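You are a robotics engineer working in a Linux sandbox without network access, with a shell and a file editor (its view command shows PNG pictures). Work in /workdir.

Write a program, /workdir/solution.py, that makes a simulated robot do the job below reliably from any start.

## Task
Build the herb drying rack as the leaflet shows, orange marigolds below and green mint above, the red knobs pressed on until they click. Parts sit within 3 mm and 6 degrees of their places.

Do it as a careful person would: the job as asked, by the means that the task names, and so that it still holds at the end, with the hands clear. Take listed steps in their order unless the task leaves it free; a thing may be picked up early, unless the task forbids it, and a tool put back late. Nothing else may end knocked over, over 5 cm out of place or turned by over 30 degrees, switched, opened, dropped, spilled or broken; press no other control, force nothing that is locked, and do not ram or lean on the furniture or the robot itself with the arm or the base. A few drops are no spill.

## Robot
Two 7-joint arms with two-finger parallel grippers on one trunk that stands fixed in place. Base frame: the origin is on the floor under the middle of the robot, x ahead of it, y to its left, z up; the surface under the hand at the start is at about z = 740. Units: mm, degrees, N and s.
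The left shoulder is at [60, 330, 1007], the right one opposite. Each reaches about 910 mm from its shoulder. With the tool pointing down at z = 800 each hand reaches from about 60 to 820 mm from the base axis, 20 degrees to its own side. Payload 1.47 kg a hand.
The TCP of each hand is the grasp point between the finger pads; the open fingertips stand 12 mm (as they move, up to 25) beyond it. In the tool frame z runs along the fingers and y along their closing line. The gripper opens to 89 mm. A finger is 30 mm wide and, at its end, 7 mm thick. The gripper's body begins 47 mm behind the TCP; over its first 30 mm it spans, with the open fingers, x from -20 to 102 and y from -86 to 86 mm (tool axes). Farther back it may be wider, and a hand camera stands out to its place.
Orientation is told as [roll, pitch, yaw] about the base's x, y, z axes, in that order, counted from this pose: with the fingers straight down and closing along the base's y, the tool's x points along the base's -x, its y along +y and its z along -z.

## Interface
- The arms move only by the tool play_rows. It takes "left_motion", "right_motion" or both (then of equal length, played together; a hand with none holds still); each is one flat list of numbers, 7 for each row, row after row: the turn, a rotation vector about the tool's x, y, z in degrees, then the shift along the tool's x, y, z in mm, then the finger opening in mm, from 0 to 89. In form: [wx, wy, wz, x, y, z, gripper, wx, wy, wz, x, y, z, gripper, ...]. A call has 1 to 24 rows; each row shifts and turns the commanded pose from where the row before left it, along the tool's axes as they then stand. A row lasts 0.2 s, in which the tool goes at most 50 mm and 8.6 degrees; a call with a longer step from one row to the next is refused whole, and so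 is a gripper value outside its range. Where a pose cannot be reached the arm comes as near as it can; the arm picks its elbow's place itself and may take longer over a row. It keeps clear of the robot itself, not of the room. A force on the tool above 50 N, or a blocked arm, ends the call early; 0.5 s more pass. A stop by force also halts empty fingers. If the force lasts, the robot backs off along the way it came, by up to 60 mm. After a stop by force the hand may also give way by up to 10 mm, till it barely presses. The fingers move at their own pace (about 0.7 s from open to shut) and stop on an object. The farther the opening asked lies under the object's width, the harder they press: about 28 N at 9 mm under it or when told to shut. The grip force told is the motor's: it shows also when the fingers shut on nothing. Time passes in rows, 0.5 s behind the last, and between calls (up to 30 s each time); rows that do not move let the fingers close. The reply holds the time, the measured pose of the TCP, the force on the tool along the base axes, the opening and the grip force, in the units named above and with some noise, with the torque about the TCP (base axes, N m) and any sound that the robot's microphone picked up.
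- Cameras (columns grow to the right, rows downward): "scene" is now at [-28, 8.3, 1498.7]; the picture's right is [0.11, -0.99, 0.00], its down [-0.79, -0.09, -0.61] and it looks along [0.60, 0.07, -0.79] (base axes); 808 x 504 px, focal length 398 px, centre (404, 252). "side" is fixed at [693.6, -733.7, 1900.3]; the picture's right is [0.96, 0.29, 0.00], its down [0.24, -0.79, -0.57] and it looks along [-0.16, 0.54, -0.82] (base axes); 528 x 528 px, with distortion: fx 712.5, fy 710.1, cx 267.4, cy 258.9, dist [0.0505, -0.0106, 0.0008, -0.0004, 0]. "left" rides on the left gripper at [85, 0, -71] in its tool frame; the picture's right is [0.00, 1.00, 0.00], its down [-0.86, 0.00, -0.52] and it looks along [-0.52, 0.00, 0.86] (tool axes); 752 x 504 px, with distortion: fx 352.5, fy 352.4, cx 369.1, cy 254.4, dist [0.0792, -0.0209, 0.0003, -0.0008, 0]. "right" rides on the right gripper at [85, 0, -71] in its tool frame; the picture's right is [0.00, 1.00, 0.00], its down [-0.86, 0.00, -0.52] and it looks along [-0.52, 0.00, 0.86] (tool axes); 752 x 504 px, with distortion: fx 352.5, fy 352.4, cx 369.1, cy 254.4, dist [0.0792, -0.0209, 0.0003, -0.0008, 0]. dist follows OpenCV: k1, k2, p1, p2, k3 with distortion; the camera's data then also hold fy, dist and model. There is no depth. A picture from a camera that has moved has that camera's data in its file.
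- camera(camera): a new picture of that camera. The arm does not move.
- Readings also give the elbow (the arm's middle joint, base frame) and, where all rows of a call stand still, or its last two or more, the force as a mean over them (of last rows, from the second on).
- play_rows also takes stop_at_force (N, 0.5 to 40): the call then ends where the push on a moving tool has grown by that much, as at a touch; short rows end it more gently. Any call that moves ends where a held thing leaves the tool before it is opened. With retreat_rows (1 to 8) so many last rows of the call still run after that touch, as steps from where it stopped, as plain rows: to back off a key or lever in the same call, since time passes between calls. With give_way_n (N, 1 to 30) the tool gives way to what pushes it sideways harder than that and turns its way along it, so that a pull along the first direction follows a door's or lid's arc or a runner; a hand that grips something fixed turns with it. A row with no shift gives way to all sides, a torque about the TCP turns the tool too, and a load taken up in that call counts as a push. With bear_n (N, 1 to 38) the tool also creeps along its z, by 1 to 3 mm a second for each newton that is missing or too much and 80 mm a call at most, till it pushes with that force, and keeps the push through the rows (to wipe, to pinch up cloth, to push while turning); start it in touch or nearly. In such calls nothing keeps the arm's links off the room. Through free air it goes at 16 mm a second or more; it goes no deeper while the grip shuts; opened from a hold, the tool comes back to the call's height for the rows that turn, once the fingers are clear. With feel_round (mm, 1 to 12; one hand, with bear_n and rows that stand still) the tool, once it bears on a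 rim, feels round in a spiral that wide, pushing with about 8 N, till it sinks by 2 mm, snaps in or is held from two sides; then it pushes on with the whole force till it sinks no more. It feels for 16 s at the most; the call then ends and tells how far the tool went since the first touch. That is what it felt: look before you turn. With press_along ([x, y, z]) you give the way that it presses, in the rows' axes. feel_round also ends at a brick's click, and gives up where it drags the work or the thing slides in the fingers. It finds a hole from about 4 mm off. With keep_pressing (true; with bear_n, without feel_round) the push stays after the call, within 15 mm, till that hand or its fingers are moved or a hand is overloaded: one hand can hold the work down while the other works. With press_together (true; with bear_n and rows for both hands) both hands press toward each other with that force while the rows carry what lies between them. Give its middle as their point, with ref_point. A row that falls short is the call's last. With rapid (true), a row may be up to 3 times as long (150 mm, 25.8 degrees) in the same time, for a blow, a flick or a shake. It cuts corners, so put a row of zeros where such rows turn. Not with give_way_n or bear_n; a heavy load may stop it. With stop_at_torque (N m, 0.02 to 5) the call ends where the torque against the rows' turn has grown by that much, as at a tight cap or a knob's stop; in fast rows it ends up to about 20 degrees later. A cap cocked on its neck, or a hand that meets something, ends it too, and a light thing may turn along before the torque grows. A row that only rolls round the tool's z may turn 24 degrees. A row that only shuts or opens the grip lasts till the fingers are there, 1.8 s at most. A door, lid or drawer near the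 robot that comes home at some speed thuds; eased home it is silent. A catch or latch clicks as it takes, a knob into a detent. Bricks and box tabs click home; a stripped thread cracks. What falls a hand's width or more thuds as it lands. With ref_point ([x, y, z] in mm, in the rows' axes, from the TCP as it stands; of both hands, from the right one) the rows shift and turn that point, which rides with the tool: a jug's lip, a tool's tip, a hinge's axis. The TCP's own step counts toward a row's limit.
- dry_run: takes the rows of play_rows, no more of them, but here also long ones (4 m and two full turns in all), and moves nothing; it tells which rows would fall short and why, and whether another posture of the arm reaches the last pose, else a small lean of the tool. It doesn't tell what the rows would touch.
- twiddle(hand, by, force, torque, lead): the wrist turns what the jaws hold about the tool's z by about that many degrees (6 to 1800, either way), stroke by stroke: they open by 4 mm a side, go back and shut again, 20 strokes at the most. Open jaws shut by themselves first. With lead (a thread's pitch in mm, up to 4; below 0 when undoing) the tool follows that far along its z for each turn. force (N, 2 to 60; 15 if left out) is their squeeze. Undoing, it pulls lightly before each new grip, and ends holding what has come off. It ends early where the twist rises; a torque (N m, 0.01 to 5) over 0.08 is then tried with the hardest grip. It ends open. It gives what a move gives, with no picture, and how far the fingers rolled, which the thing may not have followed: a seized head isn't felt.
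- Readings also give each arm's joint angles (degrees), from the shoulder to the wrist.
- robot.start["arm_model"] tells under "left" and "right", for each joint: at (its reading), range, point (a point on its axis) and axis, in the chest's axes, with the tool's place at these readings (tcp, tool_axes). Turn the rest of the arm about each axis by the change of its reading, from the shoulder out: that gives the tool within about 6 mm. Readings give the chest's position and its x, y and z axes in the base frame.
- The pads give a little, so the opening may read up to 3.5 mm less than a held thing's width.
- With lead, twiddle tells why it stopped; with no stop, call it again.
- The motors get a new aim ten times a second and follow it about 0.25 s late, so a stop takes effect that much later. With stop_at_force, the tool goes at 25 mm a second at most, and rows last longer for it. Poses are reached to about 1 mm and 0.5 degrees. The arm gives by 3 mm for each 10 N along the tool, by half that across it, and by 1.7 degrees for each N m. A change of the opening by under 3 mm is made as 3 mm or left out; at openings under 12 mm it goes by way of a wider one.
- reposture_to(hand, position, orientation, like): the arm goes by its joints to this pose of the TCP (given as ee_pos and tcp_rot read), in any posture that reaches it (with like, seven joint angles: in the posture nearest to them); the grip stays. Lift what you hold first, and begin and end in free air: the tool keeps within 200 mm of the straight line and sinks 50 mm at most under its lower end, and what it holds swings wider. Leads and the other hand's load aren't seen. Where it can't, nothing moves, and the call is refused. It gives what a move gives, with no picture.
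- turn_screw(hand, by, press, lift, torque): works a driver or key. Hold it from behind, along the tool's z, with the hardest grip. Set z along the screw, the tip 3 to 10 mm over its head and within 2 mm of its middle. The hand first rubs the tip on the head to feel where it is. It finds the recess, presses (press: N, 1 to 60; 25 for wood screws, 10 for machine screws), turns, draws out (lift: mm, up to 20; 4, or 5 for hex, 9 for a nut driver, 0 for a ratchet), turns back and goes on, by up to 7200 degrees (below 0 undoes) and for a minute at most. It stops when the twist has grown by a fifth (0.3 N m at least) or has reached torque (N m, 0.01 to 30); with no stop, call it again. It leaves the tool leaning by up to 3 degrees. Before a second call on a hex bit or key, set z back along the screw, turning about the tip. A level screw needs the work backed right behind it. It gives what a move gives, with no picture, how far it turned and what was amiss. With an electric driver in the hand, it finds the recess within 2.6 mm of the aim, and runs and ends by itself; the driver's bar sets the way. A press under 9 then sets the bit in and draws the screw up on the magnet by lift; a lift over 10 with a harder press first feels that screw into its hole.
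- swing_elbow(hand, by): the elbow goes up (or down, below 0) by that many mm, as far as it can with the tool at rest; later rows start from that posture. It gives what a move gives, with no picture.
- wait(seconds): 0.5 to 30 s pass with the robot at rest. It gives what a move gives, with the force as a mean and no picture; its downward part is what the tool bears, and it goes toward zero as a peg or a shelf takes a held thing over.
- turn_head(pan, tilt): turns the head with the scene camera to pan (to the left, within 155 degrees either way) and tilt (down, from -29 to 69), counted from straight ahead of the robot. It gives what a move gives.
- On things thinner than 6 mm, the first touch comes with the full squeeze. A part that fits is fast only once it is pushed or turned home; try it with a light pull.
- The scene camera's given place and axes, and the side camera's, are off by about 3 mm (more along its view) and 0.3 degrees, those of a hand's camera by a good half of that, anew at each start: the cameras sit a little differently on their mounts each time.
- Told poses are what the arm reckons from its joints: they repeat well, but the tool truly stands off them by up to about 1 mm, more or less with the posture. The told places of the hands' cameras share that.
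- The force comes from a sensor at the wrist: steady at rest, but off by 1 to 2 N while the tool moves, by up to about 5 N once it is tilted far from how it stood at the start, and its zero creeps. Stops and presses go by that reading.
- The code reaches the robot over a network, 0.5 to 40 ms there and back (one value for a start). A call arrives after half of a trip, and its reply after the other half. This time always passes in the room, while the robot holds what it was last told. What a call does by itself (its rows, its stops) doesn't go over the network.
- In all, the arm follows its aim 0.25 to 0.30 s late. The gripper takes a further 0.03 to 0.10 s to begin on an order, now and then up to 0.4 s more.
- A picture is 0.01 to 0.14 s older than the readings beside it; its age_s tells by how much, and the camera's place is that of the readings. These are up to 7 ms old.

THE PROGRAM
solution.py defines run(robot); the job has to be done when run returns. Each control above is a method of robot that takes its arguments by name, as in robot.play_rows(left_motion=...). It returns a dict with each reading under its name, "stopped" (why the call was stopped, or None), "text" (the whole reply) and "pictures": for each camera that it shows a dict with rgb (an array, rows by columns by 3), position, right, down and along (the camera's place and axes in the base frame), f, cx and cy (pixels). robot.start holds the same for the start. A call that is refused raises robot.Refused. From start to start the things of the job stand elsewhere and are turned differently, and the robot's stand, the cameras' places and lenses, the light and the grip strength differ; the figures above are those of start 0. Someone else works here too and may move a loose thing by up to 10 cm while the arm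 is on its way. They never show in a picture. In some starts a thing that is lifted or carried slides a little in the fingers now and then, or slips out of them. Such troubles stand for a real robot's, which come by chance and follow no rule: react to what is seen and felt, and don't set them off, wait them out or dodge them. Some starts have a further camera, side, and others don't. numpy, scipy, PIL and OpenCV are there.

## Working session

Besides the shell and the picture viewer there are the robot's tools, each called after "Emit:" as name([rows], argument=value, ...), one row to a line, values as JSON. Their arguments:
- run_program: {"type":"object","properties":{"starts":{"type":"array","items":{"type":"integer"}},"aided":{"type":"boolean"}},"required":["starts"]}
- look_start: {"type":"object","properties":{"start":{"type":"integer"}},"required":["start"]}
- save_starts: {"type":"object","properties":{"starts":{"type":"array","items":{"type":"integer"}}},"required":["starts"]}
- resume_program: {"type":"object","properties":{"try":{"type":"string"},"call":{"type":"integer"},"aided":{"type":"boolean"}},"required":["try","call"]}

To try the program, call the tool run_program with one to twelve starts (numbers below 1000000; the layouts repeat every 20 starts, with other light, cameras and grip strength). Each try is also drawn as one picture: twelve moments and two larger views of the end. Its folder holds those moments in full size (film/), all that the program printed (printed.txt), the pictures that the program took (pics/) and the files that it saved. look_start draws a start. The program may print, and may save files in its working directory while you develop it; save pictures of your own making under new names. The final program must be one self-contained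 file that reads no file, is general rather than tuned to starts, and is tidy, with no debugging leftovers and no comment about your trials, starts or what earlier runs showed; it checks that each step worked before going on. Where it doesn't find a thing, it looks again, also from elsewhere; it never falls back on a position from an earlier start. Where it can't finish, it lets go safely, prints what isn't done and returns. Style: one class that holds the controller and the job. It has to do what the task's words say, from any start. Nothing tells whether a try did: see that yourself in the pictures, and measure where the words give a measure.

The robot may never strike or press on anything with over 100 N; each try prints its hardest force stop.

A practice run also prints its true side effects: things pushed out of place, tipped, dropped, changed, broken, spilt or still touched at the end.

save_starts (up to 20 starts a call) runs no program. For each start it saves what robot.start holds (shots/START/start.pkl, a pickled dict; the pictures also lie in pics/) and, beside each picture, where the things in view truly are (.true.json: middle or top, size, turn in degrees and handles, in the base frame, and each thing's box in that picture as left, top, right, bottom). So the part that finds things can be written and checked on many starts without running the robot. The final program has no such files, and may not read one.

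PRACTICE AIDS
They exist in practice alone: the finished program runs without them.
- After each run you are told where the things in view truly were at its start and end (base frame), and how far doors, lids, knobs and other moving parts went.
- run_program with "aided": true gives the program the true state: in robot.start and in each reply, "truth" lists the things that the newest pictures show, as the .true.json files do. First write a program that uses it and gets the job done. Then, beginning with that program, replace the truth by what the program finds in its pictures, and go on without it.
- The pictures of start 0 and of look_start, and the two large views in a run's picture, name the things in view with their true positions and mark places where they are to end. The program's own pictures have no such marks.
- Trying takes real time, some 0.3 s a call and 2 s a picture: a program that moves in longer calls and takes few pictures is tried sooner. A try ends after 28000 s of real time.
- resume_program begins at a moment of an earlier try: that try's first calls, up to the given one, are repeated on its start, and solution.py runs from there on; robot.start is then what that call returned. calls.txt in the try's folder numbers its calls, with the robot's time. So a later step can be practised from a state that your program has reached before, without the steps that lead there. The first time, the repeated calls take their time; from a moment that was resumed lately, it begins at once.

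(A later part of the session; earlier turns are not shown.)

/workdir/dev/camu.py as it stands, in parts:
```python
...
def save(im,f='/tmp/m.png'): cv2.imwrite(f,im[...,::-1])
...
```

View /tmp/m.png

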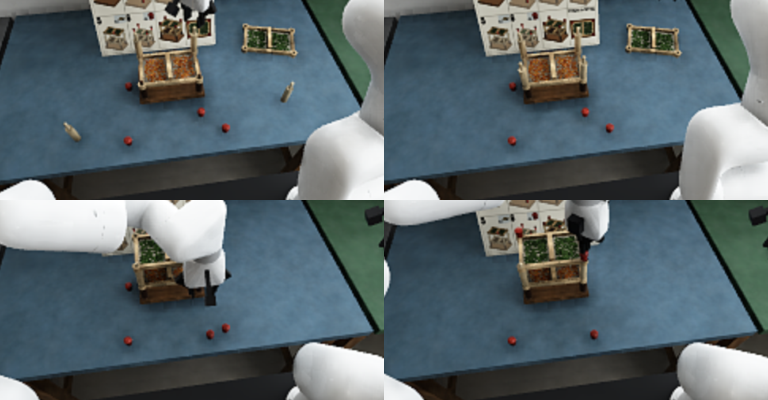

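Emit:
run_program(starts=[13575,14796,15917,16138,27775,38896,49917,51038])

```text
start 13575: the program ran to its end; ended at 557 s after 316 calls; force stops 0; side effects: none; picture: runs/020_start13575/film.png
truly, at the start (base frame, mm): drying rack base middle [447.0, 180.0, 758.0], turned 172.0 degrees; marigold screen middle [607.0, 500.0, 753.0], turned -83.0 degrees; mint screen middle [560.0, -101.0, 753.0], turned -124.0 degrees; short post middle [516.0, 301.0, 780.0], turned -174.0 degrees; long post middle [296.0, 458.0, 789.0], turned -51.0 degrees; short post middle [646.0, 266.0, 780.0], turned 164.0 degrees; long post middle [379.0, -80.0, 789.0], turned -71.0 degrees; short post middle [431.0, 447.0, 780.0], turned -36.0 degrees; long post middle [449.0, 574.0, 789.0], turned -69.0 degrees; short post middle [363.0, 54.0, 780.0], turned 58.0 degrees; long post middle [319.0, -148.0, 789.0], turned -94.0 degrees; post knob middle [374.0, 375.0, 754.0], turned -136.0 degrees; post knob middle [277.0, 277.0, 754.0], turned 150.0 degrees; post knob middle [292.0, -20.0, 754.0], turned 60.0 degrees; post knob middle [502.0, 357.0, 754.0], turned 165.0 degrees
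truly, at the end (base frame, mm): drying rack base middle [447.0, 180.0, 758.0], turned 172.0 degrees; marigold screen middle [448.0, 180.0, 825.0], turned 172.0 degrees; mint screen middle [448.0, 179.0, 911.0], turned 172.0 degrees; short post middle [543.0, 224.0, 802.0], turned 178.0 degrees; long post middle [369.0, 250.0, 877.0], turned -90.0 degrees; short post middle [526.0, 110.0, 802.0], turned 140.0 degrees; long post middle [526.0, 109.0, 877.0], turned -50.0 degrees; short post middle [369.0, 250.0, 802.0], turned -74.0 degrees; long post middle [543.0, 224.0, 877.0], turned -107.0 degrees; short post middle [352.0, 135.0, 802.0], turned 64.0 degrees; long post middle [352.0, 135.0, 877.0], turned -73.0 degrees; post knob middle [369.0, 250.0, 928.0], turned -160.0 degrees; post knob middle [352.0, 135.0, 928.0], turned 142.0 degrees; post knob middle [526.0, 110.0, 928.0], turned 97.0 degrees; post knob middle [543.0, 224.0, 928.0], turned 159.0 degrees; lavender basket middle [424.0, -625.0, 763.0], turned -90.0 degrees
Trying again: a mint screen is not where it was.
The rack is built.

start 14796: the program ran to its end; ended at 548 s after 298 calls; force stops 0; side effects: none; picture: runs/020_start14796/film.png
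truly, at the start (base frame, mm): drying rack base middle [544.0, 58.0, 758.0], turned 88.0 degrees; marigold screen middle [588.0, 460.0, 753.0], turned 10.0 degrees; mint screen middle [612.0, -266.0, 753.0], turned 168.0 degrees; short post middle [316.0, 122.0, 780.0], turned -63.0 degrees; long post middle [264.0, 290.0, 789.0], turned -74.0 degrees; short post middle [263.0, -333.0, 780.0], turned 130.0 degrees; long post middle [293.0, -137.0, 789.0], turned -91.0 degrees; short post middle [297.0, 247.0, 780.0], turned -94.0 degrees; long post middle [258.0, 428.0, 789.0], turned -128.0 degrees; short post middle [365.0, -134.0, 780.0], turned -150.0 degrees; long post middle [358.0, -205.0, 789.0], turned -90.0 degrees; post knob middle [399.0, 375.0, 754.0], turned 128.0 degrees; post knob middle [366.0, 33.0, 754.0], turned 44.0 degrees; post knob middle [317.0, 62.0, 754.0], turned -120.0 degrees; post knob middle [270.0, -285.0, 754.0], turned -86.0 degrees; leaflet middle [738.0, 90.0, 873.0], turned -90.0 degrees
truly, at the end (base frame, mm): drying rack base middle [545.0, 59.0, 758.0], turned 88.0 degrees; marigold screen middle [545.0, 59.0, 825.0], turned 88.0 degrees; mint screen middle [545.0, 59.0, 911.0], turned 88.0 degrees; short post middle [606.0, 144.0, 802.0], turned -80.0 degrees; long post middle [599.0, -32.0, 877.0], turned -121.0 degrees; short post middle [599.0, -32.0, 802.0], turned 112.0 degrees; long post middle [606.0, 144.0, 877.0], turned -33.0 degrees; short post middle [490.0, 149.0, 802.0], turned -111.0 degrees; long post middle [491.0, 149.0, 877.0], turned -175.0 degrees; short post middle [483.0, -27.0, 802.0], turned -137.0 degrees; long post middle [483.0, -27.0, 877.0], turned -62.0 degrees; post knob middle [491.0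, 149.0, 928.0], turned 95.0 degrees; post knob middle [599.0, -31.0, 928.0], turned 26.0 degrees; post knob middle [483.0, -27.0, 928.0], turned -137.0 degrees; post knob middle [606.0, 144.0, 928.0], turned -43.0 degrees; lavender basket middle [375.0, -725.0, 763.0], turned -90.0 degrees
Trying again: a knob is not where it was.
The rack is built.

start 15917: the program ran to its end; ended at 534 s after 287 calls; force stops 0; side effects: none; picture: runs/020_start15917/film.png
truly, at the start (base frame, mm): drying rack base middle [492.0, 232.0, 758.0], turned -78.0 degrees; marigold screen middle [565.0, 494.0, 753.0], turned -13.0 degrees; mint screen middle [526.0, -24.0, 753.0], turned 93.0 degrees; short post middle [240.0, 194.0, 780.0], turned 144.0 degrees; long post middle [323.0, 361.0, 789.0], turned -119.0 degrees; short post middle [318.0, 51.0, 780.0], turned 55.0 degrees; long post middle [358.0, -34.0, 789.0], turned -127.0 degrees; short post middle [353.0, 579.0, 780.0], turned -8.0 degrees; long post middle [344.0, 466.0, 789.0], turned -118.0 degrees; short post middle [363.0, -273.0, 780.0], turned -87.0 degrees; long post middle [323.0, -216.0, 789.0], turned -67.0 degrees; post knob middle [249.0, 488.0, 754.0], turned 98.0 degrees; post knob middle [354.0, -99.0, 754.0], turned -11.0 degrees; post knob middle [325.0, 169.0, 754.0], turned 105.0 degrees; post knob middle [313.0, -148.0, 754.0], turned 81.0 degrees; leaflet middle [780.0, 97.0, 873.0], turned -92.0 degrees
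truly, at the end (base frame, mm): drying rack base middle [492.0, 232.0, 758.0], turned -78.0 degrees; marigold screen middle [492.0, 232.0, 825.0], turned 101.0 degrees; mint screen middle [492.0, 232.0, 911.0], turned 101.0 degrees; short post middle [453.0, 134.0, 802.0], turned 125.0 degrees; long post middle [418.0, 306.0, 877.0], turned -126.0 degrees; short post middle [418.0, 307.0, 802.0], turned 95.0 degrees; long post middle [453.0, 134.0, 877.0], turned -102.0 degrees; short post middle [531.0, 330.0, 802.0], turned -41.0 degrees; long post middle [531.0, 330.0, 877.0], turned -137.0 degrees; short post middle [566.0, 158.0, 802.0], turned -45.0 degrees; long post middle [567.0, 158.0, 877.0], turned -26.0 degrees; post knob middle [418.0, 306.0, 928.0], turned 49.0 degrees; post knob middle [531.0, 330.0, 928.0], turned 45.0 degrees; post knob middle [453.0, 135.0, 928.0], turned 86.0 degrees; post knob middle [566.0, 158.0, 928.0], turned 123.0 degrees; lavender basket middle [374.0, -675.0, 763.0], turned -90.0 degrees
The rack is built.

start 16138: the program ran to its end; ended at 536 s after 297 calls; force stops 0; side effects: none; picture: runs/020_start16138/film.png
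truly, at the start (base frame, mm): drying rack base middle [596.0, -12.0, 758.0], turned 177.0 degrees; marigold screen middle [654.0, 397.0, 753.0], turned 42.0 degrees; mint screen middle [587.0, -306.0, 753.0], turned -94.0 degrees; short post middle [387.0, 194.0, 780.0], turned 95.0 degrees; long post middle [355.0, 334.0, 789.0], turned -72.0 degrees; short post middle [386.0, -185.0, 780.0], turned -105.0 degrees; long post middle [467.0, -198.0, 789.0], turned -73.0 degrees; short post middle [523.0, 217.0, 780.0], turned -6.0 degrees; long post middle [421.0, 287.0, 789.0], turned -90.0 degrees; short post middle [486.0, -149.0, 780.0], turned -119.0 degrees; long post middle [399.0, -248.0, 789.0], turned -60.0 degrees; post knob middle [643.0, 123.0, 754.0], turned -85.0 degrees; post knob middle [323.0, 211.0, 754.0], turned 169.0 degrees; post knob middle [386.0, -14.0, 754.0], turned -161.0 degrees; post knob middle [522.0, 141.0, 754.0], turned -78.0 degrees
truly, at the end (base frame, mm): drying rack base middle [596.0, -12.0, 758.0], turned 177.0 degrees; marigold screen middle [596.0, -12.0, 825.0], turned -3.0 degrees; mint screen middle [596.0, -11.0, 911.0], turned -3.0 degrees; short post middle [512.0, 51.0, 802.0], turned 77.0 degrees; long post middle [512.0, 51.0, 877.0], turned -105.0 degrees; short post middle [505.0, -65.0, 803.0], turned -93.0 degrees; long post middle [505.0, -64.0, 877.0], turned -62.0 degrees; short post middle [687.0, 41.0, 803.0], turned -9.0 degrees; long post middle [687.0, 42.0, 877.0], turned -78.0 degrees; short post middle [681.0, -74.0, 802.0], turned -123.0 degrees; long post middle [681.0, -74.0, 877.0], turned -48.0 degrees; post knob middle [687.0, 41.0, 928.0], turned -50.0 degrees; post knob middle [680.0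, -74.0, 928.0], turned 121.0 degrees; post knob middle [505.0, -64.0, 928.0], turned -151.0 degrees; post knob middle [512.0, 51.0, 928.0], turned -83.0 degrees; lavender basket middle [475.0, -775.0, 763.0], turned -90.0 degrees
Trying again: a knob is not where it was.
The rack is built.

start 27775: the program ran to its end; ended at 524 s after 293 calls; force stops 0; side effects: none; picture: runs/020_start27775/film.png
truly, at the start (base frame, mm): drying rack base middle [447.0, 180.0, 758.0], turned 172.0 degrees; marigold screen middle [607.0, 500.0, 753.0], turned -83.0 degrees; mint screen middle [560.0, -101.0, 753.0], turned -124.0 degrees; short post middle [516.0, 302.0, 780.0], turned -174.0 degrees; long post middle [296.0, 459.0, 789.0], turned -51.0 degrees; short post middle [646.0, 266.0, 780.0], turned 164.0 degrees; long post middle [379.0, -80.0, 789.0], turned -71.0 degrees; short post middle [431.0, 447.0, 780.0], turned -36.0 degrees; long post middle [448.0, 575.0, 789.0], turned -69.0 degrees; short post middle [363.0, 54.0, 780.0], turned 58.0 degrees; long post middle [319.0, -148.0, 789.0], turned -94.0 degrees; post knob middle [374.0, 376.0, 754.0], turned -136.0 degrees; post knob middle [277.0, 277.0, 754.0], turned 150.0 degrees; post knob middle [292.0, -20.0, 754.0], turned 60.0 degrees; post knob middle [502.0, 357.0, 754.0], turned 165.0 degrees
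truly, at the end (base frame, mm): drying rack base middle [447.0, 180.0, 758.0], turned 172.0 degrees; marigold screen middle [448.0, 180.0, 825.0], turned 172.0 degrees; mint screen middle [448.0, 180.0, 911.0], turned 172.0 degrees; short post middle [543.0, 225.0, 802.0], turned 179.0 degrees; long post middle [369.0, 250.0, 877.0], turned -90.0 degrees; short post middle [526.0, 110.0, 802.0], turned 141.0 degrees; long post middle [526.0, 110.0, 877.0], turned -50.0 degrees; short post middle [369.0, 250.0, 802.0], turned -75.0 degrees; long post middle [543.0, 225.0, 877.0], turned -107.0 degrees; short post middle [352.0, 136.0, 802.0], turned 64.0 degrees; long post middle [352.0, 136.0, 877.0], turned -73.0 degrees; post knob middle [370.0, 250.0, 928.0], turned -159.0 degrees; post knob middle [352.0, 136.0, 928.0], turned 141.0 degrees; post knob middle [526.0, 110.0, 928.0], turned 97.0 degrees; post knob middle [543.0, 225.0, 928.0], turned 157.0 degrees; lavender basket middle [425.0, -625.0, 763.0], turned -90.0 degrees
The rack is built.

start 38896: the program ran to its end; ended at 533 s after 288 calls; force stops 0; side effects: none; picture: runs/020_start38896/film.png
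truly, at the start (base frame, mm): drying rack base middle [544.0, 58.0, 758.0], turned 88.0 degrees; marigold screen middle [588.0, 460.0, 753.0], turned 10.0 degrees; mint screen middle [612.0, -266.0, 753.0], turned 168.0 degrees; short post middle [316.0, 122.0, 780.0], turned -63.0 degrees; long post middle [264.0, 290.0, 789.0], turned -74.0 degrees; short post middle [263.0, -333.0, 780.0], turned 130.0 degrees; long post middle [293.0, -137.0, 789.0], turned -91.0 degrees; short post middle [297.0, 247.0, 780.0], turned -94.0 degrees; long post middle [258.0, 428.0, 789.0], turned -128.0 degrees; short post middle [365.0, -134.0, 780.0], turned -150.0 degrees; long post middle [358.0, -205.0, 789.0], turned -90.0 degrees; post knob middle [399.0, 375.0, 754.0], turned 128.0 degrees; post knob middle [366.0, 33.0, 754.0], turned 44.0 degrees; post knob middle [317.0, 62.0, 754.0], turned -120.0 degrees; post knob middle [270.0, -285.0, 754.0], turned -86.0 degrees; leaflet middle [738.0, 90.0, 873.0], turned -90.0 degrees
truly, at the end (base frame, mm): drying rack base middle [545.0, 58.0, 758.0], turned 88.0 degrees; marigold screen middle [545.0, 58.0, 825.0], turned 88.0 degrees; mint screen middle [545.0, 58.0, 911.0], turned 88.0 degrees; short post middle [606.0, 144.0, 802.0], turned -95.0 degrees; long post middle [599.0, -32.0, 877.0], turned -121.0 degrees; short post middle [599.0, -32.0, 802.0], turned 105.0 degrees; long post middle [606.0, 144.0, 877.0], turned -32.0 degrees; short post middle [490.0, 149.0, 802.0], turned -112.0 degrees; long post middle [491.0, 149.0, 877.0], turned -175.0 degrees; short post middle [483.0, -27.0, 802.0], turned -137.0 degrees; long post middle [484.0, -27.0, 877.0], turned -62.0 degrees; post knob middle [490.0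, 149.0, 928.0], turned 96.0 degrees; post knob middle [600.0, -32.0, 928.0], turned 25.0 degrees; post knob middle [483.0, -27.0, 928.0], turned -137.0 degrees; post knob middle [606.0, 144.0, 928.0], turned -29.0 degrees; lavender basket middle [375.0, -725.0, 763.0], turned -90.0 degrees
The rack is built.

start 49917: the program ran to its end; ended at 566 s after 305 calls; force stops 0; side effects: none; picture: runs/020_start49917/film.png
truly, at the start (base frame, mm): drying rack base middle [492.0, 232.0, 758.0], turned -78.0 degrees; marigold screen middle [565.0, 494.0, 753.0], turned -13.0 degrees; mint screen middle [526.0, -24.0, 753.0], turned 93.0 degrees; short post middle [240.0, 194.0, 780.0], turned 144.0 degrees; long post middle [323.0, 361.0, 789.0], turned -119.0 degrees; short post middle [318.0, 51.0, 780.0], turned 55.0 degrees; long post middle [358.0, -34.0, 789.0], turned -127.0 degrees; short post middle [353.0, 579.0, 780.0], turned -8.0 degrees; long post middle [344.0, 466.0, 789.0], turned -118.0 degrees; short post middle [363.0, -273.0, 780.0], turned -87.0 degrees; long post middle [323.0, -216.0, 789.0], turned -67.0 degrees; post knob middle [249.0, 488.0, 754.0], turned 98.0 degrees; post knob middle [354.0, -99.0, 754.0], turned -11.0 degrees; post knob middle [325.0, 169.0, 754.0], turned 105.0 degrees; post knob middle [313.0, -148.0, 754.0], turned 81.0 degrees; leaflet middle [780.0, 97.0, 873.0], turned -92.0 degrees
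truly, at the end (base frame, mm): drying rack base middle [492.0, 232.0, 758.0], turned -78.0 degrees; marigold screen middle [492.0, 232.0, 825.0], turned -79.0 degrees; mint screen middle [492.0, 232.0, 911.0], turned 101.0 degrees; short post middle [453.0, 134.0, 802.0], turned 125.0 degrees; long post middle [418.0, 307.0, 877.0], turned -123.0 degrees; short post middle [418.0, 307.0, 802.0], turned 96.0 degrees; long post middle [453.0, 135.0, 877.0], turned -101.0 degrees; short post middle [531.0, 330.0, 802.0], turned -41.0 degrees; long post middle [531.0, 330.0, 877.0], turned -137.0 degrees; short post middle [566.0, 158.0, 802.0], turned -45.0 degrees; long post middle [566.0, 158.0, 877.0], turned -29.0 degrees; post knob middle [418.0, 307.0, 928.0], turned 95.0 degrees; post knob middle [531.0, 330.0, 928.0], turned 123.0 degrees; post knob middle [453.0, 135.0, 928.0], turned 87.0 degrees; post knob middle [566.0, 158.0, 928.0], turned 123.0 degrees; lavender basket middle [374.0, -675.0, 763.0], turned -90.0 degrees
Trying again: a knob slipped out of the fingers.
The rack is built.

start 51038: the program ran to its end; ended at 492 s after 285 calls; force stops 0; side effects: none; picture: runs/020_start51038/film.png
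truly, at the start (base frame, mm): drying rack base middle [596.0, -12.0, 758.0], turned 177.0 degrees; marigold screen middle [654.0, 397.0, 753.0], turned 42.0 degrees; mint screen middle [587.0, -306.0, 753.0], turned -94.0 degrees; short post middle [387.0, 194.0, 780.0], turned 95.0 degrees; long post middle [355.0, 334.0, 789.0], turned -72.0 degrees; short post middle [386.0, -185.0, 780.0], turned -105.0 degrees; long post middle [467.0, -198.0, 789.0], turned -73.0 degrees; short post middle [523.0, 217.0, 780.0], turned -6.0 degrees; long post middle [421.0, 287.0, 789.0], turned -90.0 degrees; short post middle [486.0, -149.0, 780.0], turned -119.0 degrees; long post middle [399.0, -248.0, 789.0], turned -60.0 degrees; post knob middle [643.0, 123.0, 754.0], turned -85.0 degrees; post knob middle [323.0, 211.0, 754.0], turned 169.0 degrees; post knob middle [386.0, -14.0, 754.0], turned -161.0 degrees; post knob middle [522.0, 141.0, 754.0], turned -78.0 degrees
truly, at the end (base frame, mm): drying rack base middle [597.0, -12.0, 758.0], turned 177.0 degrees; marigold screen middle [597.0, -12.0, 825.0], turned -3.0 degrees; mint screen middle [597.0, -12.0, 911.0], turned -3.0 degrees; short post middle [512.0, 51.0, 802.0], turned 77.0 degrees; long post middle [513.0, 51.0, 877.0], turned -106.0 degrees; short post middle [505.0, -64.0, 802.0], turned -93.0 degrees; long post middle [506.0, -65.0, 877.0], turned -62.0 degrees; short post middle [688.0, 41.0, 802.0], turned -9.0 degrees; long post middle [688.0, 41.0, 877.0], turned -78.0 degrees; short post middle [681.0, -75.0, 802.0], turned -122.0 degrees; long post middle [681.0, -75.0, 877.0], turned -48.0 degrees; post knob middle [688.0, 41.0, 928.0], turned -88.0 degrees; post knob middle [681.0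, -75.0, 928.0], turned 120.0 degrees; post knob middle [506.0, -65.0, 928.0], turned -150.0 degrees; post knob middle [513.0, 51.0, 928.0], turned -81.0 degrees; lavender basket middle [475.0, -775.0, 763.0], turned -90.0 degrees
The rack is built.
```

```bash
cd /workdir; md5sum solution.py runs/020_start51038/solution.py; python3 - <<'E'
import glob
from PIL import Image, ImageDraw
rows=[]
for r in ('020_start13575','020_start14796','020_start16138'):
    F=sorted(glob.glob(f'/workdir/runs/{r}/film/*.png'))
    row=[]
    for f in [F[i] for i in (0,7,8,9,10)]:
        i=Image.open(f).convert('RGB'); w,h=i.size
        i=i.crop((int(w*.18),int(h*.18),int(w*.82),int(h*.8))); ImageDraw.Draw(i).text((3,3),r[9:]+' '+f.split('_')[-1][:-4],fill=(255,255,0)); row.append(i)
    rows.append(row)
w,h=rows[0][0].size; M=Image.new('RGB',(3*w,5*h))
for a,row in enumerate(rows):
    for b,i in enumerate(row): M.paste(i,(a*w,b*h))
M.save('/tmp/m.png')
E
```

```text
786254cce933f3635bc0a0521e12aa02  solution.py
786254cce933f3635bc0a0521e12aa02  runs/020_start51038/solution.py
```

View /tmp/m.png

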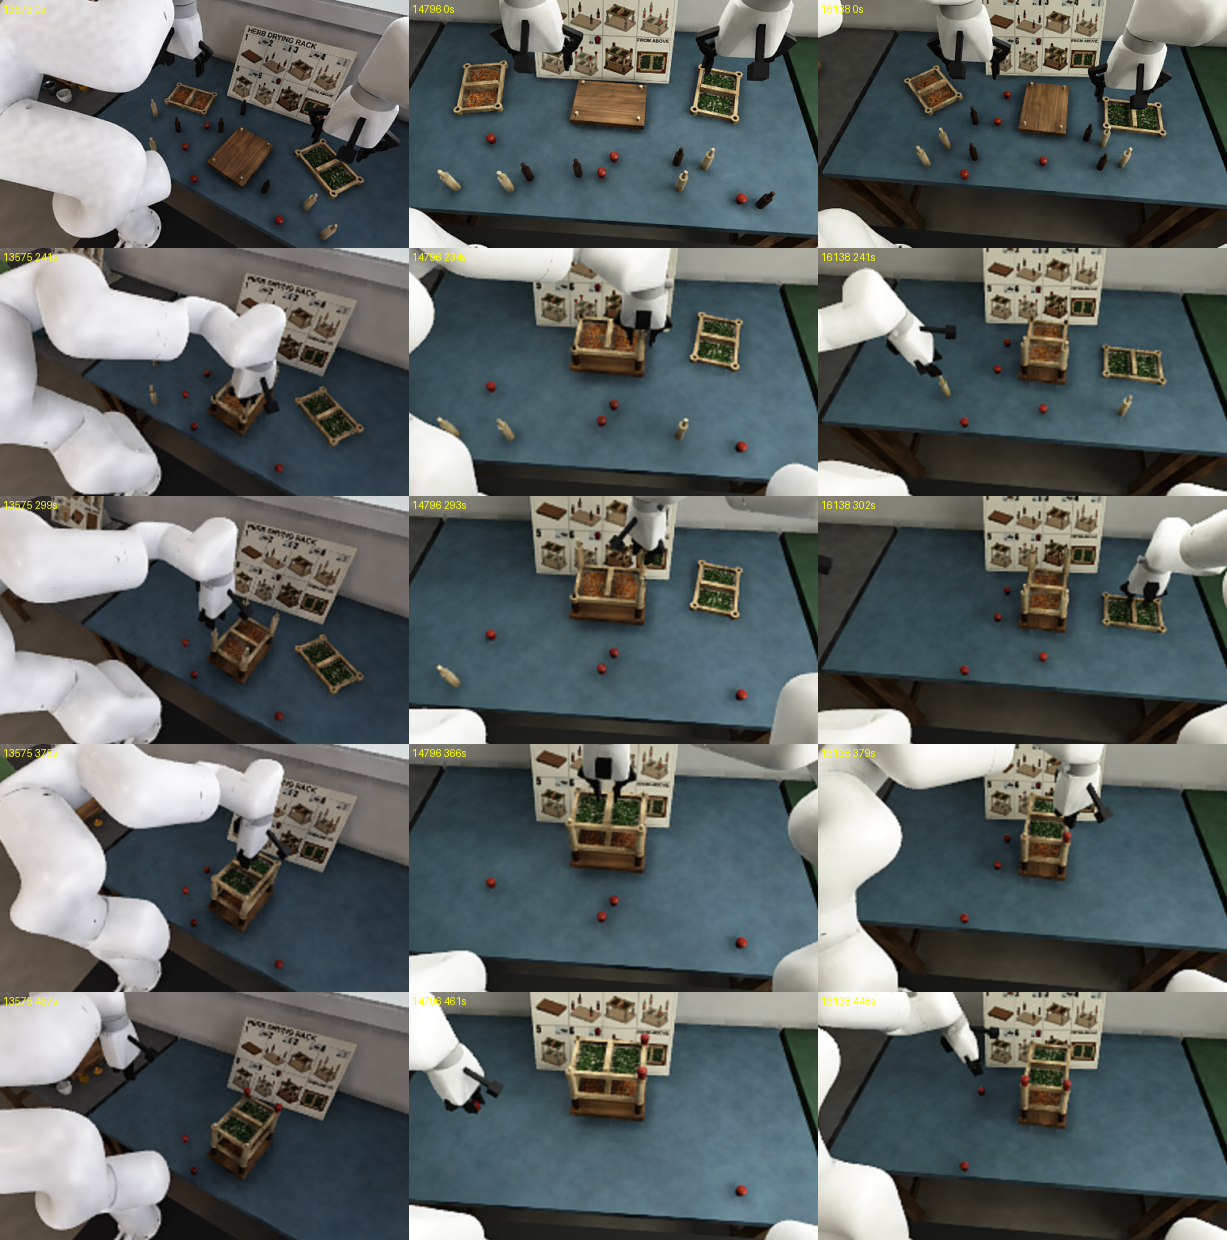

